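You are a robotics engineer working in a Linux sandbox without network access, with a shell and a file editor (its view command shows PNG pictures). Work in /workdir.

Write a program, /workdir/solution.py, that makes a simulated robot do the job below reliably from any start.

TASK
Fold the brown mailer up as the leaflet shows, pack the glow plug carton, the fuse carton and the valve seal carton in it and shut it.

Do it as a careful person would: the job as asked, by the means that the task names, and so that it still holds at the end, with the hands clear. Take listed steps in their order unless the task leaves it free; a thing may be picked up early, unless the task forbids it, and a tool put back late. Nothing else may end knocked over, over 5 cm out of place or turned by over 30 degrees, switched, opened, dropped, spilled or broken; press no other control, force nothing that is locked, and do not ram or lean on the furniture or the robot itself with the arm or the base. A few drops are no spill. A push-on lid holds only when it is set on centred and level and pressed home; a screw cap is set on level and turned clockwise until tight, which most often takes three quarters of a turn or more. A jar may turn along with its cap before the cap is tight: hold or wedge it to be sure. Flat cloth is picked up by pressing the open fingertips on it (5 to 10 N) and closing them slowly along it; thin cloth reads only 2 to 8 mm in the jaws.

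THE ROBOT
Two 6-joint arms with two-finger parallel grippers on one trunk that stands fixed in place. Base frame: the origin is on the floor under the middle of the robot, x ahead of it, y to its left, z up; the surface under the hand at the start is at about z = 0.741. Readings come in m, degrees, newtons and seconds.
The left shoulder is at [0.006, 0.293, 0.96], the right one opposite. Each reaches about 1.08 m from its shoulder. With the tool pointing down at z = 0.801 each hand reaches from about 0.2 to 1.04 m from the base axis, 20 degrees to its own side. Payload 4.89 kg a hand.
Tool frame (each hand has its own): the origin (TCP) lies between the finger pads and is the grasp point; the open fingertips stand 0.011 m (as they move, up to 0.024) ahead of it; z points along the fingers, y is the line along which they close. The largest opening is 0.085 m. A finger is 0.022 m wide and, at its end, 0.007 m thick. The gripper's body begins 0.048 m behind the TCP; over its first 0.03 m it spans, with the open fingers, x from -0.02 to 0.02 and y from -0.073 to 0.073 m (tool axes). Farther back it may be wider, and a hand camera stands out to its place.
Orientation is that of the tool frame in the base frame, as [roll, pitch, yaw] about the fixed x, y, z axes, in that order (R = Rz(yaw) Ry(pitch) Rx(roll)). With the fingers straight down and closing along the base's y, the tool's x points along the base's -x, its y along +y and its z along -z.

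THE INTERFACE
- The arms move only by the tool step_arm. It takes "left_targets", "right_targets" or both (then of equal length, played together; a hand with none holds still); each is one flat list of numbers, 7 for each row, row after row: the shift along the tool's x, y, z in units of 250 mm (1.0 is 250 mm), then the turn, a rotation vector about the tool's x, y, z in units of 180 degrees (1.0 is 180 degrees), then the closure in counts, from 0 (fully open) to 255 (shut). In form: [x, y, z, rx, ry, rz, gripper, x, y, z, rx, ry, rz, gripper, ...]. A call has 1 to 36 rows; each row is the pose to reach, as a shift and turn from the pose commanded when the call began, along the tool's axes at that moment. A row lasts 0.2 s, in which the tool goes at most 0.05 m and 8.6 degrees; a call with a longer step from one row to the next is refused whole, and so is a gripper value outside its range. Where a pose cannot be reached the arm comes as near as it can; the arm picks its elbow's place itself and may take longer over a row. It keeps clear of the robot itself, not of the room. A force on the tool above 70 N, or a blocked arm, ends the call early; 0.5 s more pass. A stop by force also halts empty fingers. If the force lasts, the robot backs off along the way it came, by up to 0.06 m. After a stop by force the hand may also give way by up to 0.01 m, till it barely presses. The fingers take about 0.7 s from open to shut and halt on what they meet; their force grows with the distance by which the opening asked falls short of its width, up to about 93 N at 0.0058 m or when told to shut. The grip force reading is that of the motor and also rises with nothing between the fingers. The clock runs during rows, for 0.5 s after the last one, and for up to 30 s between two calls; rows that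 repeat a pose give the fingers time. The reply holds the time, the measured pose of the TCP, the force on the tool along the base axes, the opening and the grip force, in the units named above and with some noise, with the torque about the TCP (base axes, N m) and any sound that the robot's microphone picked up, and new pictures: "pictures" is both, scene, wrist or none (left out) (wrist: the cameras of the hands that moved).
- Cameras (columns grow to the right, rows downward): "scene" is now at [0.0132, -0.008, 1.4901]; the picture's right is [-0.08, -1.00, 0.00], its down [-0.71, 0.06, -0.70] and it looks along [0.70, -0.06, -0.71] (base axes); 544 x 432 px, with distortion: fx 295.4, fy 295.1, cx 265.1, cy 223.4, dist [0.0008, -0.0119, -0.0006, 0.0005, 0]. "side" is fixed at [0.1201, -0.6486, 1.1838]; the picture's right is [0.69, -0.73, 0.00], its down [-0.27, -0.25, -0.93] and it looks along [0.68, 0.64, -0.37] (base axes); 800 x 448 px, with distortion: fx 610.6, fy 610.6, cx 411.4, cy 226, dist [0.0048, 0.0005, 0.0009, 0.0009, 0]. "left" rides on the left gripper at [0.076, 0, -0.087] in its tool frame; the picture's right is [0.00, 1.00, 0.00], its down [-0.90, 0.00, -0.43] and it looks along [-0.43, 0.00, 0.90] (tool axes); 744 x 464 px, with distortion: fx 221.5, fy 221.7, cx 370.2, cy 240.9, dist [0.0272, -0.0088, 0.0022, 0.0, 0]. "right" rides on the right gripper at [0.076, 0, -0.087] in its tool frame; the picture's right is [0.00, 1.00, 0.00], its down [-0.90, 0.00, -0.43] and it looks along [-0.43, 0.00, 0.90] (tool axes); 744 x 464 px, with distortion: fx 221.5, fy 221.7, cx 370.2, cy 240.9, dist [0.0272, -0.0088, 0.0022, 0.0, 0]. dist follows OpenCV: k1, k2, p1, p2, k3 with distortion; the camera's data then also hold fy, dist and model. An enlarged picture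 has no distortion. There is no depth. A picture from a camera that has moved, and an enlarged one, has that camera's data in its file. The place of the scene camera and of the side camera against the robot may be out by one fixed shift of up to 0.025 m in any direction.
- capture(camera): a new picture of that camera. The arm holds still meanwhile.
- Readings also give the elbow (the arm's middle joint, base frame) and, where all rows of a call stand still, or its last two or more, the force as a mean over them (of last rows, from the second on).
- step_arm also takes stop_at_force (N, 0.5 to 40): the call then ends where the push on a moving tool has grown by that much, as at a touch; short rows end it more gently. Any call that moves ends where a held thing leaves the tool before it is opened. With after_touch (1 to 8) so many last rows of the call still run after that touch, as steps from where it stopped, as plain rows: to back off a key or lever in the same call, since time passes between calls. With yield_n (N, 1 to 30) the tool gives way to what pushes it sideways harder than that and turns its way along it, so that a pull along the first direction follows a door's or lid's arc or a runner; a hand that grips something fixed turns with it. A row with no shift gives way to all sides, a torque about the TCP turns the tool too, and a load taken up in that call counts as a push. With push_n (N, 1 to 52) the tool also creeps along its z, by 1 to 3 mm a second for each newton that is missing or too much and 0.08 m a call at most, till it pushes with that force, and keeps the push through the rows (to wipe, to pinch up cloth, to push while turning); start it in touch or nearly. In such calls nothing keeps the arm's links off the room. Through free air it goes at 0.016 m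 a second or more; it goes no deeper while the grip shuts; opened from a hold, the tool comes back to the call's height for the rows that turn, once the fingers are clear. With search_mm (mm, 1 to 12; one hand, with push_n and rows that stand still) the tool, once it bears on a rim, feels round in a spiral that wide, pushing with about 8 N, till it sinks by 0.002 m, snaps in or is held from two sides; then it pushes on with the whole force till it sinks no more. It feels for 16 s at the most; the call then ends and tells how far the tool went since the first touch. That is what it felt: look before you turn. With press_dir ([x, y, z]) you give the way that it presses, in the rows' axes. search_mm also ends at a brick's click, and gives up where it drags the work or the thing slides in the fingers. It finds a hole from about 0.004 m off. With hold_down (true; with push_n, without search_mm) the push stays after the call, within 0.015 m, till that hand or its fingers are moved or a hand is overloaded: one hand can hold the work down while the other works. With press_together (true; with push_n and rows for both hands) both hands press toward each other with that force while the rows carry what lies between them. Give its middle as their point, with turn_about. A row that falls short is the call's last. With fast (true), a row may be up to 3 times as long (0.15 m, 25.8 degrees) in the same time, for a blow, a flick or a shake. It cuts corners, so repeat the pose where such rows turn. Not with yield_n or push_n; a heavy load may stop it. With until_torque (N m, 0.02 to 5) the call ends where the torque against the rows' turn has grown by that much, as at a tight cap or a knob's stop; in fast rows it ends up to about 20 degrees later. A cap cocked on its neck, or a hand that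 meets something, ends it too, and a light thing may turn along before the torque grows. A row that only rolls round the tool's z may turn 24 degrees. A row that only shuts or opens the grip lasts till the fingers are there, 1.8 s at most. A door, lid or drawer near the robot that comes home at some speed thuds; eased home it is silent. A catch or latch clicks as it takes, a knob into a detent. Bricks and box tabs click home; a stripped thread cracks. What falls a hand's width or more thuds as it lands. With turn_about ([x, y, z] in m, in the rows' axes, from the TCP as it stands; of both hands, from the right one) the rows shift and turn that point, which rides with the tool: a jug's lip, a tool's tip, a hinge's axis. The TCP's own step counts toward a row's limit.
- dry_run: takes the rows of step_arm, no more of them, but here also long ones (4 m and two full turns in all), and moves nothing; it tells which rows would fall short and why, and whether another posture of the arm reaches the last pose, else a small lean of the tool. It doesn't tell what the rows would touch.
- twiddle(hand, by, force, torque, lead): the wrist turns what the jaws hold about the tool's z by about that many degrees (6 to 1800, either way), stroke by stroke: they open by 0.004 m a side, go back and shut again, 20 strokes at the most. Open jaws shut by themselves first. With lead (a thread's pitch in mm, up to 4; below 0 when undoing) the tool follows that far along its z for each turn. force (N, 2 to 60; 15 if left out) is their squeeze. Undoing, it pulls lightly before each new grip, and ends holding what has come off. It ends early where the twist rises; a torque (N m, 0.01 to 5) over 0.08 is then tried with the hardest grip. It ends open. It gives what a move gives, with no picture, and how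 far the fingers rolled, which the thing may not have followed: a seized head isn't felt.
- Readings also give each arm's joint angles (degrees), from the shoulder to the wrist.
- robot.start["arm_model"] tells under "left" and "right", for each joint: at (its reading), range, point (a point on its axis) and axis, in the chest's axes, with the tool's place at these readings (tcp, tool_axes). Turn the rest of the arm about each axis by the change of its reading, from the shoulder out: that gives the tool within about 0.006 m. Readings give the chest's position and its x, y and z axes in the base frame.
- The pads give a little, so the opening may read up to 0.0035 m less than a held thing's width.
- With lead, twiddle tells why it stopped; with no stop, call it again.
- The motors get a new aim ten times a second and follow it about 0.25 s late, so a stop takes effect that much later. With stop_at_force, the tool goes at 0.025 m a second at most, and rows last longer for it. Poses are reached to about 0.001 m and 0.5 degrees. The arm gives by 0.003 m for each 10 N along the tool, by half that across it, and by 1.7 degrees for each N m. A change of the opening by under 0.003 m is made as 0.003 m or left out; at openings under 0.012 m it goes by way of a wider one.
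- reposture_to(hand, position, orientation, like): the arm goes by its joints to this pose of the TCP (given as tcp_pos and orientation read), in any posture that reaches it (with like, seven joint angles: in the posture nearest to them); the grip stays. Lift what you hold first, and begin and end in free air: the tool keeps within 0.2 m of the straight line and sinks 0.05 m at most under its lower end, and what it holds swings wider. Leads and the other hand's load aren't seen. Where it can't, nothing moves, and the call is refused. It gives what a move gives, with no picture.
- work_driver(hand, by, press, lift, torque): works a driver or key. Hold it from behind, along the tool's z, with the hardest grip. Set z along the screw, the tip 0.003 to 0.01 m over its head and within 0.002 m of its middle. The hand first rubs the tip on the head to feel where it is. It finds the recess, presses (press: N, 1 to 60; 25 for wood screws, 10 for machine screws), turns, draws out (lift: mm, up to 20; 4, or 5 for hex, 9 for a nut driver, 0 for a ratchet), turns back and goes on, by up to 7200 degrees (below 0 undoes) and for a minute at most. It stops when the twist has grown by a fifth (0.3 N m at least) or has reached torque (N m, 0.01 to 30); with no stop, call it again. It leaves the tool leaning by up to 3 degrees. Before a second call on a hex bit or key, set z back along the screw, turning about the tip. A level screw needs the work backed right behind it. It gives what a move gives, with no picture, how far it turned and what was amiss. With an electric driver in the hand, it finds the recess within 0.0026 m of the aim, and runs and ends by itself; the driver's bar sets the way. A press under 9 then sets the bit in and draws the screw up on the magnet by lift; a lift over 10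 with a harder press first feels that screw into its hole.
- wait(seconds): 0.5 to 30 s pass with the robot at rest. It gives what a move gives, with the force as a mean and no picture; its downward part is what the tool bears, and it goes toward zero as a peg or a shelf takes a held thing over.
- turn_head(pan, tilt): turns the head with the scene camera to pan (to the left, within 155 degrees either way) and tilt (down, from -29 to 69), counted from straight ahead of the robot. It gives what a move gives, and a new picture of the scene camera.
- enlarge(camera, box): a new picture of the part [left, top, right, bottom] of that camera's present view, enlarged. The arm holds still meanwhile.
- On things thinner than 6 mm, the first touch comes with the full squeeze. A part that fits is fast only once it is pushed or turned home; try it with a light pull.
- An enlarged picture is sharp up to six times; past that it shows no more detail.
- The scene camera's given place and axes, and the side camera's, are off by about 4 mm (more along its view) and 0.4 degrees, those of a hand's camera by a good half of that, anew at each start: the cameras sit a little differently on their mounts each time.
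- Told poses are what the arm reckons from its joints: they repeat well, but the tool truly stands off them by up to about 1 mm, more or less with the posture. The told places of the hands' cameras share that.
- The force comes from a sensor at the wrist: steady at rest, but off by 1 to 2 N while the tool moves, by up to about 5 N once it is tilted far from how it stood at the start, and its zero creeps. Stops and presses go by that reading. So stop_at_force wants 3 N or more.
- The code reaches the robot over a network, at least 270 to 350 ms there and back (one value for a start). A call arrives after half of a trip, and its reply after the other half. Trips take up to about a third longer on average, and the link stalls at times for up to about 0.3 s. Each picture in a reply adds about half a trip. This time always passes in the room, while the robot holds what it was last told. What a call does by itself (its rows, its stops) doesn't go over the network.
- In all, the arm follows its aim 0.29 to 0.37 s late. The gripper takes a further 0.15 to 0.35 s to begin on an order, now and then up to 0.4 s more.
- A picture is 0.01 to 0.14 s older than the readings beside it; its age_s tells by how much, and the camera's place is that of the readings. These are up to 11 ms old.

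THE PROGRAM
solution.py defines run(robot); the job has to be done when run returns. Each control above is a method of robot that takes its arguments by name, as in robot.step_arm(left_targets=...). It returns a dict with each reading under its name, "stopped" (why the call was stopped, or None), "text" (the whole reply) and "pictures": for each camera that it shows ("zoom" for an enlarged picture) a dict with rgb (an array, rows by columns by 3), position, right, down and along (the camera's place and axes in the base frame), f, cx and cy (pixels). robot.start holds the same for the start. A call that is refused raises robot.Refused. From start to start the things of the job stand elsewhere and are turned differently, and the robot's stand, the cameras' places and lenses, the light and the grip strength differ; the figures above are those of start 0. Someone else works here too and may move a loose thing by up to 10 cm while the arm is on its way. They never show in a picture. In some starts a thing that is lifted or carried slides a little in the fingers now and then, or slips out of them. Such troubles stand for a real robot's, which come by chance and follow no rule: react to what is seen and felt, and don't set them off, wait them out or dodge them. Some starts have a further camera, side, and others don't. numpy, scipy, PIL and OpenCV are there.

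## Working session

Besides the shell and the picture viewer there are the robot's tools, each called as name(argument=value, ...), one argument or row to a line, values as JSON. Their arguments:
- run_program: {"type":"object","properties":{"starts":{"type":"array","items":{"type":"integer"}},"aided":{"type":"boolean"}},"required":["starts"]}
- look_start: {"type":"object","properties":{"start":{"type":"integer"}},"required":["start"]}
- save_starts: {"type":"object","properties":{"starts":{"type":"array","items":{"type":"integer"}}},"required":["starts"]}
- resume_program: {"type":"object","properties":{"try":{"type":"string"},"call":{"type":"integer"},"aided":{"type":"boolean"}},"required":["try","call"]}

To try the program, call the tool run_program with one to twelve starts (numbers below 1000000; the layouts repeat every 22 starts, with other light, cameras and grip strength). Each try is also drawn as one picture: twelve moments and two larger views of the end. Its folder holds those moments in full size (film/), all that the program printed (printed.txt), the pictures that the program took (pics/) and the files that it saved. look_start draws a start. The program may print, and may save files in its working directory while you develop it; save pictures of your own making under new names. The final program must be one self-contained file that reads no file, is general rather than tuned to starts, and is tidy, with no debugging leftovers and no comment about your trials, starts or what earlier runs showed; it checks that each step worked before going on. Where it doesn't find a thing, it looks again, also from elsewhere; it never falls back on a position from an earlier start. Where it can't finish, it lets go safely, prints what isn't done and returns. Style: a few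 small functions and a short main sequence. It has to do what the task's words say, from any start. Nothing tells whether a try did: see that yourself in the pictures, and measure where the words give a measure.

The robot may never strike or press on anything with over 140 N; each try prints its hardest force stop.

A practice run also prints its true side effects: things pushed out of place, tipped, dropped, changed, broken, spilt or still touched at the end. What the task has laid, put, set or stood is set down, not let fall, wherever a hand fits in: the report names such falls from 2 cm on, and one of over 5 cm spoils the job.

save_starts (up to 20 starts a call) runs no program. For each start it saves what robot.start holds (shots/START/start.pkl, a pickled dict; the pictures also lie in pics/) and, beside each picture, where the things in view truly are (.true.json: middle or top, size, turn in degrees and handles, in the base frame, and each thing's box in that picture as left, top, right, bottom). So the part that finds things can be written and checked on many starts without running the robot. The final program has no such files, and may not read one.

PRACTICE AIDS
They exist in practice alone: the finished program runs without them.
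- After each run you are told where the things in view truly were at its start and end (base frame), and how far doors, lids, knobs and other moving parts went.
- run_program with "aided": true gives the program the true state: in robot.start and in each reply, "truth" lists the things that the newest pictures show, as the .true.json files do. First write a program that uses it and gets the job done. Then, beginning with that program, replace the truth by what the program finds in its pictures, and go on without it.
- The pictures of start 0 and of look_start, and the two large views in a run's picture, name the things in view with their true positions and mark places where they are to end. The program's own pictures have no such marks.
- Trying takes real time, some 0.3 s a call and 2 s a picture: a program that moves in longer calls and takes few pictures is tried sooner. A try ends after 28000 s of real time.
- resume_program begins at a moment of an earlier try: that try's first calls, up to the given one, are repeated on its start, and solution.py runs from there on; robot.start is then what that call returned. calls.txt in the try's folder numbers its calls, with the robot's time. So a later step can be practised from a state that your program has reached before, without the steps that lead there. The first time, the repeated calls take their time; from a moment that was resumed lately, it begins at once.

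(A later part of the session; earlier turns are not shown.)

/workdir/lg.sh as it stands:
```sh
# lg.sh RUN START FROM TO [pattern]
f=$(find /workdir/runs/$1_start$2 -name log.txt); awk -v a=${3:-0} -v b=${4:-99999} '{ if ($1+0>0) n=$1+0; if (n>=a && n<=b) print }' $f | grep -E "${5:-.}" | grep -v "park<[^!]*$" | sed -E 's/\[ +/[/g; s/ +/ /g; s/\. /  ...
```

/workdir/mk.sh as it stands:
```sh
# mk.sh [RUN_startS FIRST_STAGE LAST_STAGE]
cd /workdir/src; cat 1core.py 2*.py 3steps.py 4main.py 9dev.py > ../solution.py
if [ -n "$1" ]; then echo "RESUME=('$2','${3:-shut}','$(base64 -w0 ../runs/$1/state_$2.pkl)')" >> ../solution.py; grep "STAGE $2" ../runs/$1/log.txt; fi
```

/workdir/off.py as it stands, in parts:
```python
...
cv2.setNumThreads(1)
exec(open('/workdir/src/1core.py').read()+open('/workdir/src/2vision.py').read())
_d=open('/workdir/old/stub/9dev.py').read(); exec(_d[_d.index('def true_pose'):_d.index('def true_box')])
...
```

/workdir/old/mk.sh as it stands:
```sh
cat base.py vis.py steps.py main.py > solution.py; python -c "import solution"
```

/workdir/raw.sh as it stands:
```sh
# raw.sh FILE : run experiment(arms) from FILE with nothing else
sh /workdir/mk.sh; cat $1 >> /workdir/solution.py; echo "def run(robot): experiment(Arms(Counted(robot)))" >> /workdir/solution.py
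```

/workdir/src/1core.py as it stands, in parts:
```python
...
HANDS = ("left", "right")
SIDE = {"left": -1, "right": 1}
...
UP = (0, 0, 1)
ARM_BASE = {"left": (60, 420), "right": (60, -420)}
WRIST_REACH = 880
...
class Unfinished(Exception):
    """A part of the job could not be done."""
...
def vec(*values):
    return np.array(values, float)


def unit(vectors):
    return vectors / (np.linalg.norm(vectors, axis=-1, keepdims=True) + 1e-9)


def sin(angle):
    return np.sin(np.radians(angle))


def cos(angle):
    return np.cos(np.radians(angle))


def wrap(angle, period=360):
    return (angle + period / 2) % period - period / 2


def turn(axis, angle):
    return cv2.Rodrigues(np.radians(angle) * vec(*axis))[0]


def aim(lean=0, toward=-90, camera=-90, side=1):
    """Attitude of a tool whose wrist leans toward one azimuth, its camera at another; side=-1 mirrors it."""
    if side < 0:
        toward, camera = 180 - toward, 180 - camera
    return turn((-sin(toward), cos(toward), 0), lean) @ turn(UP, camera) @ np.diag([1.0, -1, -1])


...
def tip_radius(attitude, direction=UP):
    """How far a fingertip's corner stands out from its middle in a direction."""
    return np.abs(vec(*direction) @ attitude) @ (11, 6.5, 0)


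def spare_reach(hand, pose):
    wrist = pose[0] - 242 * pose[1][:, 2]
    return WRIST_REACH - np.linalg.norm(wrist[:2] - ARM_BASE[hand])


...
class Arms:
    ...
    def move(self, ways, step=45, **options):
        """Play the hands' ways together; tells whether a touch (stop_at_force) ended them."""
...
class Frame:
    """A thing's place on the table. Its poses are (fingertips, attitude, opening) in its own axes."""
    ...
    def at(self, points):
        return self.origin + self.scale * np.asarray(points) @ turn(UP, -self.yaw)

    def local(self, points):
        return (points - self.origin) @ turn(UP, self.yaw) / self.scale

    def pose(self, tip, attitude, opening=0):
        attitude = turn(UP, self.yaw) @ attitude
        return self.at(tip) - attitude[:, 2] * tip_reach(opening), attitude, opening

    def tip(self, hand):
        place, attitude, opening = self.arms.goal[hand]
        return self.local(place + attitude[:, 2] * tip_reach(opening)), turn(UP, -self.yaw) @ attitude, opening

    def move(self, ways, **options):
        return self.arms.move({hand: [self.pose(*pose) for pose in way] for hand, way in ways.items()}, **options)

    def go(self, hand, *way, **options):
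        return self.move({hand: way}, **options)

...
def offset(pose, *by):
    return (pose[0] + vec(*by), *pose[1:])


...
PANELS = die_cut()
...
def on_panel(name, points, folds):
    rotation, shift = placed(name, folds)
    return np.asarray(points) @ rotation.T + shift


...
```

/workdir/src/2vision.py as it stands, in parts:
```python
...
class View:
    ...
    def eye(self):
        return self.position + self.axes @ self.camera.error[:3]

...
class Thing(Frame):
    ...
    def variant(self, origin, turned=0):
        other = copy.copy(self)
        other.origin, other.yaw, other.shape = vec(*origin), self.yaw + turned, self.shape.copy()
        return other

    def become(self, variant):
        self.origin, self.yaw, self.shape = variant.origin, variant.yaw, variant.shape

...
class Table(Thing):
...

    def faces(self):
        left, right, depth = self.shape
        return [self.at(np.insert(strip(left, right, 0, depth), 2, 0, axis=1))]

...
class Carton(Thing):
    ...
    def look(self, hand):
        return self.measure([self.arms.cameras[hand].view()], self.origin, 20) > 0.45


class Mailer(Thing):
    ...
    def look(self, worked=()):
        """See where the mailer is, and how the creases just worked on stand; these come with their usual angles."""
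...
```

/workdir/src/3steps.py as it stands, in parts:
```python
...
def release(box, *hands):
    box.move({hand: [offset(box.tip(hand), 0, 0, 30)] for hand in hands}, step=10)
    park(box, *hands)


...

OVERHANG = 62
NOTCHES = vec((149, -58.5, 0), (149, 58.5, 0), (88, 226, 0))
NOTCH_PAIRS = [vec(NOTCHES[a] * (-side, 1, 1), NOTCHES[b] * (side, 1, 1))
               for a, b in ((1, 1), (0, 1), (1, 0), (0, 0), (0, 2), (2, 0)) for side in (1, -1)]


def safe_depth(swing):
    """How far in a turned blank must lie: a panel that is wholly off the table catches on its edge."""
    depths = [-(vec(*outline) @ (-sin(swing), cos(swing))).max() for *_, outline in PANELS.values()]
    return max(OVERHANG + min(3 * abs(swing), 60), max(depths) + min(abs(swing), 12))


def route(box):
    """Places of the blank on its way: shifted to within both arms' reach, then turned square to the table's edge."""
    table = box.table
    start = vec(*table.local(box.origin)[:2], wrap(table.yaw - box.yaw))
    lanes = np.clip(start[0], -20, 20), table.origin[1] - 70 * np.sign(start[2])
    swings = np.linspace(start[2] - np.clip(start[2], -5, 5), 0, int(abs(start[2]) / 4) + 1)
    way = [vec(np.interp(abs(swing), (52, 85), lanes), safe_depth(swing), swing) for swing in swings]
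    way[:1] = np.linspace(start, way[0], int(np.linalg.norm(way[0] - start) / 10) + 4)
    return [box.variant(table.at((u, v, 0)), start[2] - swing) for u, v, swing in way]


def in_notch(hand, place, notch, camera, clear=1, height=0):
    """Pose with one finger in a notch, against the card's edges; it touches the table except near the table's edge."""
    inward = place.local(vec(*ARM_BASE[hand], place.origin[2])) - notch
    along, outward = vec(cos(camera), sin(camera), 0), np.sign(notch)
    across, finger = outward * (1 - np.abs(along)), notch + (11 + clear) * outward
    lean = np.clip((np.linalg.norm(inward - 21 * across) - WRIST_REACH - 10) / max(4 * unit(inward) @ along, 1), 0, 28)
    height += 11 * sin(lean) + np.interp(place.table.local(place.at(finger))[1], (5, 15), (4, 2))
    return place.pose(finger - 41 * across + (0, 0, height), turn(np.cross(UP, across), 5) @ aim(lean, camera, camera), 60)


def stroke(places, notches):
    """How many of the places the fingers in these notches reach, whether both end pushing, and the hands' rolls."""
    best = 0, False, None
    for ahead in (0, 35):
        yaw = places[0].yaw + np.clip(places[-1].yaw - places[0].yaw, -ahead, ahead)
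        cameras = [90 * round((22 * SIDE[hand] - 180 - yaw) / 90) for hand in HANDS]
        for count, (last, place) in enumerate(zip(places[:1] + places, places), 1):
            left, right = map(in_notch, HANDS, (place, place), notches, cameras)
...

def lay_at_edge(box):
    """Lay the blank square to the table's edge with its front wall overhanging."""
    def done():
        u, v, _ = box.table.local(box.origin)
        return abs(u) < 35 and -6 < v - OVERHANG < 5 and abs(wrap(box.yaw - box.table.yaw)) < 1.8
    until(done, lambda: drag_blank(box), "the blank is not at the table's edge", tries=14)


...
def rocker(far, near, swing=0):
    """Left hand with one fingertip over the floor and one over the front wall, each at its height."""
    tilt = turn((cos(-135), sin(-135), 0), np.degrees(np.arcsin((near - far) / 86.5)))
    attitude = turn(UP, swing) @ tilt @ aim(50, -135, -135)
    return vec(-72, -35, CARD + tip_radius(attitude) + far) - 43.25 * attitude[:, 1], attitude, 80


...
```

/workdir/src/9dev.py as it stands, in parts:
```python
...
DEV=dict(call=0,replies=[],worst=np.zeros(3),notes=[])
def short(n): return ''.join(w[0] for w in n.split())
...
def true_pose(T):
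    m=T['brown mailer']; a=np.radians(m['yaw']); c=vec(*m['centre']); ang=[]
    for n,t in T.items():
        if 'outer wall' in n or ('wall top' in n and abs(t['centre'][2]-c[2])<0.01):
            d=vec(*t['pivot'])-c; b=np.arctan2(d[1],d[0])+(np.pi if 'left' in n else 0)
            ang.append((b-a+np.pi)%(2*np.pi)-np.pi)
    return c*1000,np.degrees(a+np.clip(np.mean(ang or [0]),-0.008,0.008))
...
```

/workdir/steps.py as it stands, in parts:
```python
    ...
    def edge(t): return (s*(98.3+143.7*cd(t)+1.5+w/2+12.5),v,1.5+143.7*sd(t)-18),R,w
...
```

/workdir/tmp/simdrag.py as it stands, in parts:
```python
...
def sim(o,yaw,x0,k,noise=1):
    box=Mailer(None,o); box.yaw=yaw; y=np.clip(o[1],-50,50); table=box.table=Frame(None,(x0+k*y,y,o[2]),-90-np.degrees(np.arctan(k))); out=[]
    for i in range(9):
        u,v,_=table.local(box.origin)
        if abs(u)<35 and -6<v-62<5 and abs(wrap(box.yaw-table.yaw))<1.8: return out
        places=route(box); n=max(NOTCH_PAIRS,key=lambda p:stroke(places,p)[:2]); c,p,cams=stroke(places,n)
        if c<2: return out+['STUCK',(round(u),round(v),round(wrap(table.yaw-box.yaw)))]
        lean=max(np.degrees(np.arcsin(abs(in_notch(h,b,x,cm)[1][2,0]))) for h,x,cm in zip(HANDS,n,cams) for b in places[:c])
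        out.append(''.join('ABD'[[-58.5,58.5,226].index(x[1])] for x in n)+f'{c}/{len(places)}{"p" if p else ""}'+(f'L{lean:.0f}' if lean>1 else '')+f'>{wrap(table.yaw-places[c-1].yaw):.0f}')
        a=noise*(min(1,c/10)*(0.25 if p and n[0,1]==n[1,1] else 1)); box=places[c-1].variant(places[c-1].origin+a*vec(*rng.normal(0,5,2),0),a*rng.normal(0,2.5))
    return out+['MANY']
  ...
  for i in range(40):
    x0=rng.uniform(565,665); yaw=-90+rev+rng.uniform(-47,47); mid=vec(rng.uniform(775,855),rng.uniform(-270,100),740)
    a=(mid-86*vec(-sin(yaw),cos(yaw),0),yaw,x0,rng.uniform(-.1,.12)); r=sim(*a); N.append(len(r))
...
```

```bash
cd /workdir && python3 - <<'E'
p='src/3steps.py'; s=open(p).read()
a=s.index("OVERHANG = 62"); b=s.index("def lay_at_edge(box):")
s=s[:a]+'''OVERHANG = 62
NOTCHES = vec((149, -58.5, 0), (149, 58.5, 0), (88, 226, 0))


def safe_depth(swing):
    """How far in a turned blank must lie: a panel that is wholly off the table catches on its edge."""
    depths = [-(vec(*outline) @ (-sin(swing), cos(swing))).max() for *_, outline in PANELS.values()]
    return max(OVERHANG + min(3 * abs(swing), 60), max(depths) + min(abs(swing), 20))


def route(box):
    """Places of the blank on its way: shifted to the work place, then turned square to the table's edge."""
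    start = vec(*box.table.local(box.origin)[:2], box.swing())
    swings = np.linspace(start[2] - np.clip(start[2], -5, 5), 0, int(abs(start[2]) / 4) + 1)
    way = [vec(np.clip(start[0], -20, 20), safe_depth(swing), swing) for swing in swings]
    way[:1] = np.linspace(start, way[0], int(np.linalg.norm(way[0] - start) / 10) + 5)
    return [box.variant(box.table.at((u, v, 0)), start[2] - swing) for u, v, swing in way]


def in_notch(hand, place, notch, camera, clear=1, height=0):
    """Pose with one finger in a notch, touching the table except near its edge; the floor's middle is pinned instead."""
    if not notch.any():
        attitude = aim(30, -35, side=SIDE[hand])
        return Frame(place.arms, place.origin, -90).pose((0, 0, height + tip_radius(attitude)), attitude)
    inward = place.local(vec(*ARM_BASE[hand], place.origin[2])) - notch
    along, outward = vec(cos(camera), sin(camera), 0), np.sign(notch)
    across, finger = outward * (1 - np.abs(along)), notch + (11 + clear) * outward
    lean = np.clip((np.linalg.norm(inward - 21 * across) - WRIST_REACH - 10) / max(4 * unit(inward) @ along, 1), 0, 20)
    height += 11 * sin(lean) + np.interp(place.table.local(place.at(finger))[1], (5, 15), (4, 2))
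    return place.pose(finger - 41 * across + (0, 0, height), turn(np.cross(UP, across), 5) @ aim(lean, camera, camera), 60)


def stroke(places, notches):
    """How many of the places the fingers in these notches reach, whether both end pushing, and the hands' rolls."""
    best = 0, False, None
    for ahead in (0, 35):
        yaw = places[0].yaw + np.clip(places[-1].yaw - places[0].yaw, -ahead, ahead)
        cameras = [90 * round((22 * SIDE[hand] - 180 - yaw) / 90) for hand in HANDS]
        for count, (last, place) in enumerate(zip(places[:1] + places, places), 1):
            left, right = map(in_notch, HANDS, (place, place), notches, cameras)
            pushing = ((place.local(last.at(notches)) - notches)[:, 1] * notches[:, 1] > -1).all()
            room = min(spare_reach("left", left) + 20, spare_reach("right", right) + 20,
                       wrist(left, 130)[1] - wrist(right, 130)[1] - 180)
            if room < 0 or not (pushing or notches[:, 1].prod() <= 0):
                break
            best = max(best, (count, pushing, cameras), key=lambda option: option[:2])
    return best


def plan_drag(box):
    """The longest stroke along the route with both hands in notches, or else a turn about a pinned floor."""
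    swing = np.clip(box.swing(), -40, 40)
    pairs = [vec(NOTCHES[a] * (-side, 1, 1), NOTCHES[b] * (side, 1, 1))
             for a, b in ((1, 1), (0, 1), (1, 0), (0, 0), (0, 2), (2, 0)) for side in (1, -1)]
    levers = NOTCHES * [(side * np.sign(swing), 1, 1) for side in (1, -1, 1)]
    pivots = [np.outer(share, lever) for lever in levers for share in np.eye(2)]
    in_place = [box.variant(box.origin, angle) for angle in np.linspace(0, swing, 11)]
    for places, grips in (route(box), pairs), (in_place, pivots):
        count, _, cameras, notches = max(((*stroke(places, grip), grip) for grip in grips), key=lambda x: x[:2])
        if count >= min(7, len(places)):
            return places[:count], notches, cameras
    raise Unfinished("the blank lies where the hands cannot move it")


def drag_blank(box):
    places, notches, cameras = plan_drag(box)

    def ways(*stops):
        return {hand: [in_notch(hand, place, notch, camera, *gaps) for place, *gaps in stops]
                for hand, notch, camera in zip(HANDS, notches, cameras)}

    def distance(place):
        return sum(np.linalg.norm(way[0][0] - box.arms.goal[hand][0]) for hand, way in ways((place, 1)).items())

    box.arms.move(ways((box, 6, 140), (box, 6, 20)))
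    box.arms.move(ways((box, 6), (box, 1)), step=5)
    box.arms.move(ways(*[(place, 1) for place in places]), step=20, stop_at_force=30)
    box.become(min(places, key=distance))
    box.move({hand: [offset(box.tip(hand), *3 * np.sign(notch))] for hand, notch in zip(HANDS, notches)})
    release(box, *HANDS)
    box.look()


'''+s[b:]
s=s.replace("abs(wrap(box.yaw - box.table.yaw)) < 1.8","abs(box.swing()) < 1.8")
open(p,'w').write(s)
p='src/1core.py'; s=open(p).read()
s=s.replace('''def spare_reach(hand, pose):
    wrist = pose[0] - 242 * pose[1][:, 2]
    return WRIST_REACH - np.linalg.norm(wrist[:2] - ARM_BASE[hand])
''','''def wrist(pose, behind=242):
    return pose[0] - behind * pose[1][:, 2]


def spare_reach(hand, pose):
    return WRIST_REACH - np.linalg.norm(wrist(pose)[:2] - ARM_BASE[hand])
''')
open(p,'w').write(s)
p='src/2vision.py'; s=open(p).read()
s=s.replace('''    def faces(self):
        return [self.at(on_panel(''','''    def swing(self):
        """The turn that would set it square to the table's edge."""
        return wrap(self.table.yaw - self.yaw)

    def faces(self):
        return [self.at(on_panel(''')
open(p,'w').write(s)
p='tmp/simdrag.py'; s=open(p).read()
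a=s.index("        places=route(box)"); b=s.index("        lean=")
s=s[:a]+"""        try: places,n,cams=plan_drag(box); c=len(places); p=True
        except Unfinished: return out+['STUCK',(round(u),round(v),round(box.swing()))]
"""+s[b:]
s=s.replace("'ABD'[[-58.5,58.5,226]","'ABDo'[[-58.5,58.5,226,0]").replace('''f'{c}/{len(places)}{"p" if p else ""}\'''',"str(c)").replace("mid-86*","mid-50*").replace("rng.uniform(775,855)","rng.uniform(760,845)")
open(p,'w').write(s)
E
sh mk.sh; time python3 tmp/simdrag.py 1 | tr '\n' ';'
```

```text
0 AB25L2>0;1 AB13L6>0;2 AB18L9>0;3 AB18>0;4 BB18>0;5 BB13>0;6 BB13>0;7 AB15>0;8 BA13>0;9 BB15>0;10 AB10>0;11 BB13>0;12 AB19>0;13 BB11>0;14 DA30L17>-70 BA23L20>0;15 BB18>0;16 AD31L4>69 oD11L17>29 AB16>0;17 AB25>0;18 BB14>0;19 AB20>0;20 BB6>0;21 AB13>0;0 bad 0 1.55;180 bad 0 3.175;
real	0m6.604s
user	0m6.768s
sys	0m0.030s
```

```bash
cd /workdir && cat tmp/cg.py; python3 tmp/cg.py '06[01]_*' | cut -c1-330
```

```text
import sys,re,glob
for f in sorted(glob.glob(f'/workdir/runs/{sys.argv[1]}/log.txt')):
    seq=[]; W=None
    for l in open(f):
        m=re.search(r'carton (\w+).*?\] -?\d+ \[ *([\d.]+).*err \[ *\S+ +\S+ +\S+ +(\S+)',l)
        if m and not seq: W=m.group(1),float(m.group(2))-float(m.group(3))
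        m=re.search(r'w([\d.]+) g(\d+)',l)
        if 'close_gently' in l: seq.append(m.groups())
        elif seq and m and ('take' in l or 'carry' in l): seq.append(('>'+m.group(1),m.group(2)))
        elif seq:
            c=[s for s in seq if s[0][0]!='>']; P=list(zip(c[::2],c[1::2])); k=next(i for i,(a,b) in enumerate(P) if float(b[0])<float(P[-1][1][0])+.2)
            print(f.split('start')[1][:3],W[0],round(W[1]),*[f'{a[0]}>{b[0]}:{b[1]}' for a,b in P[k:k+6]],'|',*[f'{a}:{b}' for a,b in seq if a[0]=='>'][::2]); seq=[]
133 valve 47 48.6>46.4:3 48.3>46.4:6 | >46.4:6
133 fuse 43 44.8>42.2:4 44.8>42.2:3 44.5>42.2:6 | >42.2:6
133 glow 30 32.3>30.1:5 | >30.1:5
134 valve 52 53.3>50.8:4 52.9>50.8:6 | >50.8:5
134 fuse 43 45.4>42.8:3 44.6>42.8:4 44.3>42.8:5 | >42.8:6
134 glow 28 29.9>27.7:3 29.2>27.7:6 | >27.7:5
135 valve 52 53.5>51.5:5 | >51.5:5
135 fuse 44 46.9>43.6:0 45.5>43.6:6 | >43.6:5
135 glow 31 32.7>30.4:4 32.3>30.4:6 | >30.4:6
136 valve 50 52.7>49.3:3 51.5>49.3:3 51.2>49.3:4 | >49.3:4
138 fuse 45 47.6>44.7:2 46.8>44.7:4 | >44.7:4
138 valve 49 50.7>48.9:5 | >48.9:5
138 fuse 45 47.3>44.7:3 46.8>44.7:5 | >44.7:6
138 glow 32 33.5>31.7:5 | >31.7:5
139 valve 50 53.1>50.6:1 53.8>50.6:0 52.5>50.6:3 53.1>50.6:1 52.8>50.6:2 51.8>50.6:5 | >50.6:4
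139 valve 50 53.1>50.6:0 52.5>50.6:4 53.1>50.6:1 53.1>50.6:1 52.5>50.6:3 52.8>50.6:2 | >50.6:1
139 valve 50 52.8>50.6:2 53.1>50.6:0 53.8>50.6:0 52.5>50.6:3 53.1>50.6:1 53.1>50.6:1 | >50.6:0
146 glow 32 34.4>31.6:0 33.6>31.2:2 33.2>31.2:2 32.1>32.1:0 33.2>31.2:2 34.0>31.6:0 | >31.6:1
146 glow 32 33.6>31.2:1 33.2>31.2:2 34.4>31.6:1 32.3>32.3:0 33.6>31.2:1 33.2>31.2:2 | >31.2:2
146 valve 50 51.7>49.1:2 51.2>49.1:2 51.2>49.1:2 51.7>49.1:2 51.2>49.1:2 50.8>49.1:3 | >49.1:2
146 fuse 43 44.8>42.4:1 44.0>42.4:2 44.0>42.4:2 45.2>42.4:1 44.4>42.4:2 44.0>42.4:2 | >42.4:1
146 fuse 43 44.8>42.4:1 44.4>42.4:2 44.0>42.4:2 45.2>42.4:1 44.4>42.4:2 44.4>42.4:2 | >42.4:1
148 glow 31 32.9>30.7:4 | >30.7:5
```

```bash
cd /workdir && grep -H "left the tool" runs/*/log.txt | sed -E 's/runs\/([0-9]+_start[0-9]+)\/log.txt:[0-9]+ [0-9]+s ([^ ]+).*!!(.*)/\1 \2 \3/' | awk '{c[$2]++; e[$2]=$0} END{for(k in c) print c[k], substr(e[k],1,260)}'; grep -c "carry<" runs/*/log.txt | grep -v ":0" | wc -l
```

```text
3 050_start21 both<experiment  heard: crack stopped in row 1 (right hand): the held thing left the tool; the commanded pose is now the measured one
2 056_start20 shut_lid<shut  stopped in row 4 (left hand): the held thing left the tool; the commanded pose is now the measured one
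1 060_start133 bear<get_under_lid  stopped in row 2 (left hand): the held thing left the tool; the commanded pose is now the measured one
1 044_start20 carry<set_down  stopped in row 7 (right hand): the held thing left the tool; the commanded pose is now the measured one
15 061_start146 release<prepare_side  stopped in row 3 (left hand): the held thing left the tool; the commanded pose is now the measured one
1 046_start21 experiment  heard: crack stopped in row 1 (right hand): the held thing left the tool; the commanded pose is now the measured one
15 061_start146 release<fold_front_wall  stopped in row 3 (right hand): the held thing left the tool; the commanded pose is now the measured one
4 061_start139 roll_side<close_side  stopped in row 17 (right hand): the held thing left the tool; the commanded pose is now the measured one
4 040_start5 release<prepare_sides  stopped in row 3 (left hand): the held thing left the tool; the commanded pose is now the measured one
27 061_start146 fold_back_wall<raise_walls  stopped in row 3 (left hand): the held thing left the tool; the commanded pose is now the measured one
1 061_start146 latch_side<close_side  stopped in row 2 (left hand): the held thing left the tool; the commanded pose is now the measured one
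7 044_start21 take<handle  heard: crack stopped in row 1 (right hand): the held thing left the tool; the commanded pose is now the measured one
24
```

```bash
cd /workdir && grep -B6 -A6 "carry<set_down.*left the tool" runs/044_start20/log.txt | cut -c1-200; cat runs/044_start20/printed.txt | tail -3; sh lg.sh 061 136 40 140 "LOOK|shove" 190
```

```text
35 66s take<handle | r [172.3 242.6   7.6] F[ 0 -1  0] w55.2 g0
36 68s take<handle | r [172.3 242.5   7.9] F[0 0 0] w52.4 g0
37 69s take<handle | r [172.3 242.5   7.9] F[0 0 0] w52.4 g0
38 71s take<handle | r [172.3 242.6   7.4] F[ 1 -1  0] w49.5 g0
39 73s take<handle | r [172.3 242.5   7.3] F[ 0 -1  0] w48.4 g7
40 75s take<handle | r [172.2 241.5  36.8] F[ 0  0 -2] w48.4 g7
41 77s carry<set_down | r [292.8 137.8  34.7] F[ 1 -1  0] w46.4 g0 !! stopped in row 7 (right hand): the held thing left the tool; the commanded pose is now the measured one
42 79s carry<set_down | l [-219.2 -193.5  335.3] F[ 0  2 -1] w85.1 g0 | r [334.  100.3  33.8] F[0 0 0] w46.4 g0
43 82s park<handle | r [272.6 -35.1 219.7] F[0 0 0] w46.4 g0
44 84s overview<look_for_cartons | l [-219.1 -193.5  335.3] F[ 0  1 -1] w85.1 g0 | r [ 180.7 -172.3  334.4] F[ 1 -1 -1] w85.1 g0
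47    LOOK true_box<look_for_cartons moved [0. 0. 2.] 0.0
   carton valve seal [239.4 182.4   1. ] 9 [49. 60. 18.] tilt 0
48 90s take<handle | r [238.7 183.   62. ] F[ 0 -1  0] w85.1 g0
Not done: a hand met something in its way
shut 395 l=0 tf=55 llw=73 rwt=84 riw=96
73 LOOK look_for_cartons<handle q0.81 moved [-0.2 0.1] 0.0 err [-0.3 -1.1 -0.1]
82 LOOK drag_blank<lay_at_edge q0.68 moved [0.2 1.3] -0.1 err [-0.5 -0.1 -0.1]
100 LOOK fold_back_wall<raise_walls q0.60 moved [1.1 -1.5] 3.1 err [-0.5 -0.5 -0.1] bw=71/72 l=6/5
116 LOOK fold_front_wall<raise_walls q0.66 moved [1.1 7.6] -4.6 err [-0.7 -0.1 -0.1] fw=66/68
117 237s shove<prepare_side | r [-0.3 -13 28.4] F[1 0 0] w60.1 g0
118 239s shove<prepare_side | r [0.1 -42.7 8.6] F[1 0 0] w60.1 g0
119 242s slide<shove | r [-0 -43.2 8.3] F[1 0 0] w60.1 g0
120 243s shove<prepare_side | r [0.1 0.8 148.8] F[0 0 -1] w60.1 g0
124 LOOK shove<prepare_side q0.54 moved [-0.5 11.7] -0.1 err [-1 0.3 -0 ] fw=53/54 bw=64/64
125 251s shove<prepare_side | r [-0.4 -13.9 28.2] F[1 0 0] w60.1 g0
126 253s shove<prepare_side | r [-0.6 -43.4 8.5] F[1 0 0] w60.1 g0
127 254s slide<shove | r [-0.5 -43.1 8.4] F[1 0 0] w60.1 g0
128 256s shove<prepare_side | r [0 -0 148.1] F[1 -1 0] w60.1 g0
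132 LOOK shove<prepare_side q0.55 moved [0.1 6.6] -0.6 err [-1 0.2 -0.2]
133 264s shove<prepare_side | r [-0.5 -15.1 27.5] F[1 0 0] w60.1 g0
134 266s shove<prepare_side | r [-0.2 -43.9 8 ] F[1 0 0] w60.1 g0
135 268s slide<shove | r [0.5 -45 7.8] F[1 0 0] w60.1 g0
136 269s shove<prepare_side | r [-0.2 -0.2 148.4] F[0 0 0] w60.1 g0
140 LOOK shove<prepare_side q0.54 moved [-0.1 4.6] -0.1 err [-1.1 0.2 0 ]
```

```bash
cd /workdir && sh lg.sh 061 136 141 225 "LOOK|shove" 190; grep -h "LOOK shove\|LOOK fold_front\|LOOK fold_back" runs/06[01]*/log.txt | sed -E 's/\[ +/[/g; s/ +/ /g; s/err \[[^]]*\]//; s/<[a-z_]*//' | cut -c1-110
```

```text
157 LOOK fold_ears<prepare_side q0.40 moved [-0.1 0.1] 0.0 err [-0.1 0.4 -0.4] fw=54/62 lfe=80/77 lbe=77/78
166 LOOK crease_side<prepare_side q0.43 moved [-0.2 3.2] -1.4 err [-0.3 0.6 -0.4] fw=59/62 low=41/42
171 LOOK prepare_side<prepare_sides q0.51 moved [-0.3 -0.7] 0.1 err [-0.6 1 -0.3]
189 LOOK fold_ears<prepare_side q0.37 moved [1 -1] 0.3 err [0.4 -1.1 -0.3] l=-1/4 rfe=77/77 rbe=77/78
198 LOOK crease_side<prepare_side q0.38 moved [0.4 1.6] 0.8 err [-0.2 -0.5 -0.1] l=-3/4 row=41/nan
203 LOOK prepare_side<prepare_sides q0.48 moved [-1 1.4] -0.4 err [-0.2 1 -0.2] l=3/2
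204 426s shove<prepare_sides | l [1.2 12.8 28.3] F[1 2 2] w60.5 g0
205 428s shove<prepare_sides | l [1.3 43 7.8] F[1 2 1] w60.5 g0
206 430s slide<shove | l [0.6 42.3 8.1] F[1 1 2] w60.5 g0
207 432s shove<prepare_sides | l [1.1 -1.5 148.2] F[1 2 2] w60.5 g0
211 LOOK shove<prepare_sides q0.19 moved [1.6 83 ] -0.6 err [-0.2 85.7 -0.5] bw=64/-79
214 LOOK shove<prepare_sides q0.20 moved [-1 0.1] 0.1 err [-1 85.8 -0.4] bw=66/-79
217 LOOK shove<prepare_sides q0.19 moved [0.4 -0 ] -0.1 err [-0.7 85.8 -0.4] bw=68/-79
223 LOOK persist q0.31 moved [-1.8 1.3] 0.6 err [-1.6 87.2 0.1] fw=54/58 bw=24/-79 l=107/nan tf=4/nan lfe=52/77 lbe=80/78 low=51/40 llw=48/nan rfe=28/77 rbe=74/78 row=45/40 rlw=64/nan
224 457s shove<prepare_side | r [-0.7 -13.2 29.7] F[1 -1 4] w60.5 g0
225 460s shove<prepare_side | r [-1.1 -42.9 9.4] F[1 -1 3] w60.5 g0
56 LOOK fold_back_wall q0.71 moved [6.5 0.6] 7.7  bw=-1/0 l=1/0
92 LOOK fold_back_wall q0.61 moved [5.6 -0.5] 5.6  bw=71/72 l=2/1 lbe=0/-4
107 LOOK fold_front_wall q0.66 moved [-0.3 4.2] -2.4  fw=67/69 lbe=0/-4
115 LOOK shove q0.57 moved [-0.2 2. ] 0.0  lbe=0/-4
186 LOOK shove q0.58 moved [1. -3.6] 0.1 
65 LOOK fold_back_wall q0.70 moved [4.6 -3. ] 6.6  bw=-0/0 l=1/0
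92 LOOK fold_back_wall q0.64 moved [1.3 -0.2] 2.9  bw=72/72 l=4/8
108 LOOK fold_front_wall q0.68 moved [-0.5 6.2] -4.1  fw=67/67
116 LOOK shove q0.57 moved [-0.8 3. ] 0.2 
187 LOOK shove q0.57 moved [0.6 -5.2] 0.0 
65 LOOK fold_back_wall q0.59 moved [1.7 -1. ] 4.2  bw=71/73 l=1/-1
81 LOOK fold_front_wall q0.65 moved [1.5 4.8] -3.2  fw=67/68
89 LOOK shove q0.55 moved [-0.2 4.2] 0.0  fw=59/60 bw=64/64
160 LOOK shove q0.54 moved [-0.4 -5.2] -0.4 
100 LOOK fold_back_wall q0.60 moved [1.1 -1.5] 3.1  bw=71/72 l=6/5
116 LOOK fold_front_wall q0.66 moved [1.1 7.6] -4.6  fw=66/68
124 LOOK shove q0.54 moved [-0.5 11.7] -0.1  fw=53/54 bw=64/64
132 LOOK shove q0.55 moved [0.1 6.6] -0.6 
140 LOOK shove q0.54 moved [-0.1 4.6] -0.1 
211 LOOK shove q0.19 moved [1.6 83. ] -0.6  bw=64/-79
214 LOOK shove q0.20 moved [-1. 0.1] 0.1  bw=66/-79
217 LOOK shove q0.19 moved [0.4 -0. ] -0.1  bw=68/-79
231 LOOK shove q0.12 moved [2.6 0.4] -0.9  fw=59/54 bw=26/57 l=106/2 lfe=52/75 llw=48/0 rfe=28/75 rbe=78/78 ro
234 LOOK shove q0.12 moved [-0.4 0.7] -0.2  bw=28/57 l=105/2 lfe=53/75 llw=48/0 rfe=28/75 row=44/16 rlw=64/1
237 LOOK shove q0.13 moved [-0.3 -0.1] -0.1  bw=32/57 l=102/2 lfe=53/75 llw=48/0 rfe=29/75 row=44/16 rlw=64/1
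268 LOOK shove q0.47 moved [0. 6.6] -0.2  rfe=17/75 rlw=-8/1
303 LOOK shove q0.19 moved [-1.4 89.7] 0.1  bw=60/-78
306 LOOK shove q0.19 moved [0.1 0. ] -0.1  bw=60/-78
309 LOOK shove q0.19 moved [-0. 0.] -0.0  bw=60/-78
85 LOOK fold_back_wall q0.58 moved [4.5 -1.2] 5.1  bw=71/73 l=2/-1
101 LOOK fold_front_wall q0.66 moved [-0.8 4. ] -2.9  fw=67/66
109 LOOK shove q0.56 moved [0.6 3.6] 0.0  bw=64/65
182 LOOK shove q0.55 moved [-0. -6.3] -0.2  bw=60/62
100 LOOK fold_back_wall q0.57 moved [2.8 -1.8] 3.7  bw=71/72 l=1/-0
116 LOOK fold_front_wall q0.66 moved [-1.8 5.4] -3.7  fw=66/65
124 LOOK shove q0.55 moved [-0.3 2.9] 0.0 
196 LOOK shove q0.55 moved [-0. -5.2] 0.0 
225 LOOK fold_back_wall q0.60 moved [0.9 -1.6] 2.8  bw=71/70 l=1/2
242 LOOK fold_front_wall q0.66 moved [0. 5.9] -3.8  fw=66/68
250 LOOK shove q0.56 moved [-0.2 4.7] -0.6  fw=59/59 bw=64/64
324 LOOK shove q0.56 moved [0.1 -5.8] -0.4 
```

```bash
cd /workdir && cat > tmp/e1.py <<'E'
def experiment(arms):
    r=arms.robot; T=[]
    p,R,w=arms.goal['left']; d=unit(R[:,2]*(1,1,0))
    for k in range(6):
        T.append(r.capture(camera='right')['pictures']['right']['rgb'][::-1,::-1][60:400,0:420])
        if k<5: arms.move({'left':[(p+d*17*(k+1),R,60)]},step=10); print(arms.reading['left_ft_force'])
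    cv2.imwrite('t.png',np.vstack([np.hstack(T[:3]),np.hstack(T[3:])])[...,::-1])
E
sh raw.sh tmp/e1.py
```

```text
(no output)
```

resume_program(
  try="061_start136",
  call=205,
)

```text
start 136: the program ran to its end; ended at 438 s after 11 calls; force stops 0; side effects: post box front is still touched; post box back is still touched; picture: runs/064_start136/film.png
truly, at the start (base frame, m): brown mailer middle [0.765, 0.032, 0.751], turned -93.0 degrees; glow plug carton middle [0.708, 0.433, 0.758], turned 84.0 degrees; brown mailer inside top [0.769, 0.031, 0.753], turned -93.0 degrees; fuse carton middle [0.626, -0.299, 0.757], turned -164.0 degrees; valve seal carton middle [0.644, -0.181, 0.759], turned 166.0 degrees; brown mailer right front ear middle [0.669, -0.083, 0.751], turned to -0.0 degrees (shut 90.0, open 0.0); brown mailer right inner wall middle [0.753, -0.176, 0.751], turned to 0.0 degrees (shut 90.0, open 0.0); brown mailer right wall top middle [0.755, -0.139, 0.751], turned to 0.0 degrees (shut 90.0, open 0.0); brown mailer left front ear middle [0.682, 0.157, 0.751], turned to -0.0 degrees (shut 90.0, open 0.0); brown mailer left inner wall middle [0.777, 0.239, 0.751], turned to 0.0 degrees (shut 90.0, open 0.0); brown mailer right outer wall middle [0.758, -0.101, 0.751], turned to -0.0 degrees (shut 90.0, open 0.0); brown mailer left wall top middle [0.775, 0.202, 0.751], turned to 0.0 degrees (shut 90.0, open 0.0); brown mailer left outer wall middle [0.772, 0.164, 0.751], turned to -0.0 degrees (shut 90.0, open 0.0); brown mailer front wall middle [0.674, 0.037, 0.751], turned to 0.0 degrees (shut 90.0, open 0.0); brown mailer right back ear middle [0.848, -0.093, 0.751], turned to 0.0 degrees (shut 90.0,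 open 0.0); brown mailer left back ear middle [0.861, 0.146, 0.751], turned to 0.0 degrees (shut 90.0, open 0.0)
truly, at the end (base frame, m): brown mailer middle [0.65, 0.033, 0.773], turned -91.0 degrees; glow plug carton middle [0.708, 0.433, 0.758], turned 84.0 degrees; brown mailer inside top [0.654, 0.032, 0.773], turned -91.0 degrees; fuse carton middle [0.626, -0.299, 0.757], turned -164.0 degrees; valve seal carton middle [0.741, -0.298, 0.759], turned 179.0 degrees; brown mailer back wall middle [0.735, 0.03, 0.763], turned to 42.3 degrees (shut 90.0, open 0.0); brown mailer right back ear middle [0.723, -0.069, 0.785], turned to 78.4 degrees (shut 90.0, open 0.0); brown mailer left back ear middle [0.728, 0.131, 0.785], turned to 77.9 degrees (shut 90.0, open 0.0); brown mailer lid middle [0.817, 0.028, 0.797], turned to 4.2 degrees (shut 90.0, open 0.0); brown mailer front wall middle [0.593, 0.034, 0.828], turned to 59.2 degrees (shut 90.0, open 0.0); brown mailer right outer wall middle [0.656, -0.093, 0.793], turned to 39.7 degrees (shut 90.0, open 0.0); brown mailer left outer wall middle [0.662, 0.157, 0.793], turned to 40.2 degrees (shut 90.0, open 0.0); brown mailer right front ear middle [0.615, -0.067, 0.831], turned to 76.7 degrees (shut 90.0, open 0.0); brown mailer left front ear middle [0.62, 0.134, 0.831], turned to 77.1 degrees (shut 90.0, open 0.0); brown mailer right lid wing middle [0.814, -0.084, 0.797], turned to 1.3 degrees (shut 90.0, open 0.0); brown mailer left lid wing middle [0.82, 0.141, 0.796], turned to 0.0 degrees (shut 90.0, open 0.0)
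truly, parts that move: brown mailer right front ear turns from 90 (shut) to 0 (open) degrees: -0 at the start, -0 to 149.2 on the way, 76.7 at the end; brown mailer right inner wall turns from 90 (shut) to 0 (open) degrees: 0 at the start, 0 to 0.1 on the way, 0.1 at the end; brown mailer right wall top turns from 90 (shut) to 0 (open) degrees: 0 at the start, 0 to 0.3 on the way, 0.3 at the end; brown mailer left front ear turns from 90 (shut) to 0 (open) degrees: -0 at the start, -0 to 149.2 on the way, 77.1 at the end; brown mailer left inner wall turns from 90 (shut) to 0 (open) degrees: 0 at the start, 0 to 0 on the way, 0 at the end; brown mailer right outer wall turns from 90 (shut) to 0 (open) degrees: -0 at the start, -0 to 89.1 on the way, 39.7 at the end; brown mailer left wall top turns from 90 (shut) to 0 (open) degrees: 0 at the start, 0 to 0.1 on the way, 0.1 at the end; brown mailer left outer wall turns from 90 (shut) to 0 (open) degrees: -0 at the start, -0 to 89.9 on the way, 40.2 at the end
[0.7, -1.1, 3.1]
[0.6, 0.0, 2.2]
[-0.3, -1.4, 3.4]
[0.5, -0.4, 4.2]
[0.6, -1.2, 2.0]
```

View /workdir/runs/064_start136/t.png

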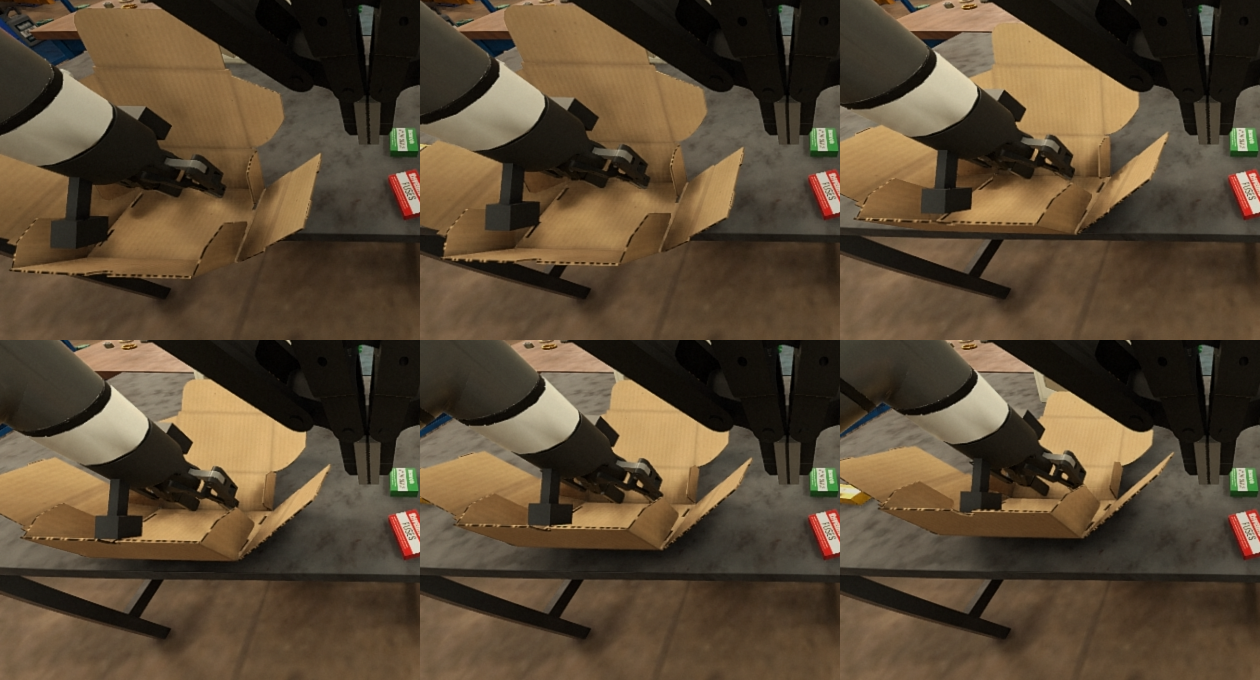

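```bash
cd /workdir && sh lg.sh 060 133 39 49 . 150; echo; sh lg.sh 060 133 74 84 . 150; echo; sh lg.sh 060 134 47 56 . 150; echo;  sh lg.sh 060 134 74 82 . 150
```

```text
39 71s get_under_lid<fold_back_wall | l [-41.4 -66.4 34.1] F[1 1 -1] w80.6 g0 | r [190.4 258 44.7] F[2 0 -2]
40 73s get_under_lid<fold_back_wall | l [-41.7 -65.4 13.9] F[1 1 2] w80.6 g0
41 76s get_under_lid<fold_back_wall | r [59.6 258.6 37.3] F[2 -1 -2]
42 77s get_under_lid<fold_back_wall | l [-41.4 -66.2 10.2] F[0 0 4] w80.6 g1
43 82s get_under_lid<fold_back_wall | l [-28.2 -36.6 11.1] F[-2 0 10] w81.3 g3
44 84s bear<get_under_lid | l [-28.1 -36.3 11 ] F[-2 -1 19] w80.0 g6
45 85s bear<get_under_lid | l [-28 -36.3 11 ] F[-3 -1 26] w80.3 g8
46 92s fold_back_wall<raise_walls | l [-28 -36.2 10.9] F[-3 -1 26] w80.3 g9 | r [60.4 21.4 187 ] F[2 0 -1]
47 97s fold_back_wall<raise_walls | l [-28 -36.2 10.9] F[-3 -1 25] w80.3 g9 | r [59.5 15.1 35.8] F[0 0 0]
48 102s fold_back_wall<raise_walls | l [-28 -36.2 10.9] F[-2 -1 26] w80.3 g9 | r [60 124.5 98.6] F[1 -1 -1]
49 103s fold_back_wall<raise_walls | l [-28 -36.2 10.9] F[-4 -1 26] w80.3 g9 | r [190.2 124.4 98.7] F[1 -1 -2]

74 LOOK drag_blank<lay_at_edge q0.69 moved [1 -1.5] 0.6 err [0.6 0 -0 ]
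75 147s get_under_lid<fold_back_wall | l [-42.5 -64.2 32.9] F[0 1 0] w80.6 g0 | r [189.9 259.4 47.2] F[1 -1 -2]
76 150s get_under_lid<fold_back_wall | l [-42.7 -64.2 12.3] F[0 1 1] w80.6 g0
77 152s get_under_lid<fold_back_wall | r [59.6 259.4 38.9] F[2 -1 -2]
78 154s get_under_lid<fold_back_wall | l [-42.1 -64.4 8.6] F[0 1 3] w80.6 g0
79 158s get_under_lid<fold_back_wall | l [-29.2 -35.9 11.3] F[-3 -4 16] w84.8 g12
80 161s bear<get_under_lid | l [-29.6 -33.8 12.2] F[-2 -4 6] w80.3 g3 !! stopped in row 2 (left hand): the held thing left the tool; the commanded pos
81 162s bear<get_under_lid | l [-29.3 -33.2 10.7] F[-6 2 27] w81.3 g8 | r [59.9 258.2 38.7] F[3 -1 -4]
82 168s fold_back_wall<raise_walls | l [-28.9 -34.1 10.6] F[-5 0 26] w81.3 g9 | r [62.3 20 192.9] F[8 -2 8]
83 173s fold_back_wall<raise_walls | l [-28.4 -35 10.6] F[-4 -3 26] w81.6 g11 | r [62 19 41.5] F[5 7 10]
84 178s fold_back_wall<raise_walls | l [-27.8 -35.1 10.6] F[-2 -4 27] w81.6 g11 | r [60.3 124.4 99 ] F[1 -2 -2]

47 LOOK drag_blank<lay_at_edge q0.70 moved [-0.8 1.5] -0.1 err [0.3 -0.2 -0.2]
48 91s get_under_lid<fold_back_wall | l [-42.2 -64.1 33.3] F[-1 2 -1] w80.3 g0 | r [189.5 258.4 45.6] F[1 0 -2]
49 93s get_under_lid<fold_back_wall | l [-42.2 -63.2 13 ] F[0 1 1] w80.6 g1
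50 95s get_under_lid<fold_back_wall | r [59.3 258.9 38.1] F[1 0 -2]
51 97s get_under_lid<fold_back_wall | l [-42.6 -63.7 10.3] F[-1 2 5] w80.6 g1
52 102s get_under_lid<fold_back_wall | l [-28.2 -34.1 11.2] F[-2 -2 16] w79.6 g10
53 103s bear<get_under_lid | l [-28.1 -33.7 11.2] F[-1 1 20] w81.7 g6
54 105s bear<get_under_lid | l [-28.1 -33.7 11.2] F[-2 1 25] w82.1 g8
55 111s fold_back_wall<raise_walls | l [-28 -33.7 11.2] F[-1 1 25] w82.1 g8 | r [59.9 20 188.1] F[1 1 -1]
56 116s fold_back_wall<raise_walls | l [-28 -33.7 11.2] F[-1 1 25] w82.1 g8 | r [59 14.2 36.9] F[0 1 0]

74 LOOK drag_blank<lay_at_edge q0.71 moved [2 -4] 0.2 err [0.6 -0.9 -0.1]
75 154s get_under_lid<fold_back_wall | l [-41.9 -65.6 31.7] F[-1 1 -1] w80.3 g0 | r [190 259.3 46.7] F[1 1 -2]
76 156s get_under_lid<fold_back_wall | l [-42.4 -65.9 11.8] F[-1 1 1] w80.6 g0
77 159s get_under_lid<fold_back_wall | r [59.6 259 38.6] F[1 -1 -2]
78 160s get_under_lid<fold_back_wall | l [-42.5 -66.1 8.9] F[-1 0 4] w80.6 g1
79 165s get_under_lid<fold_back_wall | l [-28.5 -35.9 12 ] F[-3 -1 18] w81.4 g10
80 166s bear<get_under_lid | l [-28.5 -35.9 11.9] F[-4 1 24] w81.4 g10
81 168s bear<get_under_lid | l [-28.4 -35.9 11.7] F[-4 -1 28] w81.4 g10
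82 174s fold_back_wall<raise_walls | l [-28.2 -35.6 11.5] F[-3 1 28] w80.6 g10 | r [59.6 21.1 187.2] F[1 2 0]
```

```bash
cd /workdir && cat > tmp/e1.py <<'E'
def experiment(arms):
    r=arms.robot
    def T(): return {t['name']:t for c in('scene','right') for t in r.capture(camera=c)['truth']}
    t=T(); c,y=true_pose(t); box=Frame(arms,c-(0,0,1.5),y); DEV['box']=box
    arms.goal['left']=(*arms.goal['left'][:2],80)
    print('tip',box.tip('left')[0],'planned',rocker(30,10)[0]); box.origin[2]+=box.tip('left')[0][2]-rocker(30,10)[0][2]
    for a in((11,-13),(14,-13),(14,-16),(17,-19),(20,-22)):
        box.go('left',rocker(*a),step=3); t=T()
        print(a,box.tip('left')[0],np.array(arms.reading['left_ft_force']),*[f"{short(n[13:])} {box.local(vec(*v['centre'])*1000)[1:]} {v.get('now')}" for n,v in t.items() if n[13:] in('','front wall','tuck flap','lid')])
E
sh raw.sh tmp/e1.py
```

```text
(no output)
```

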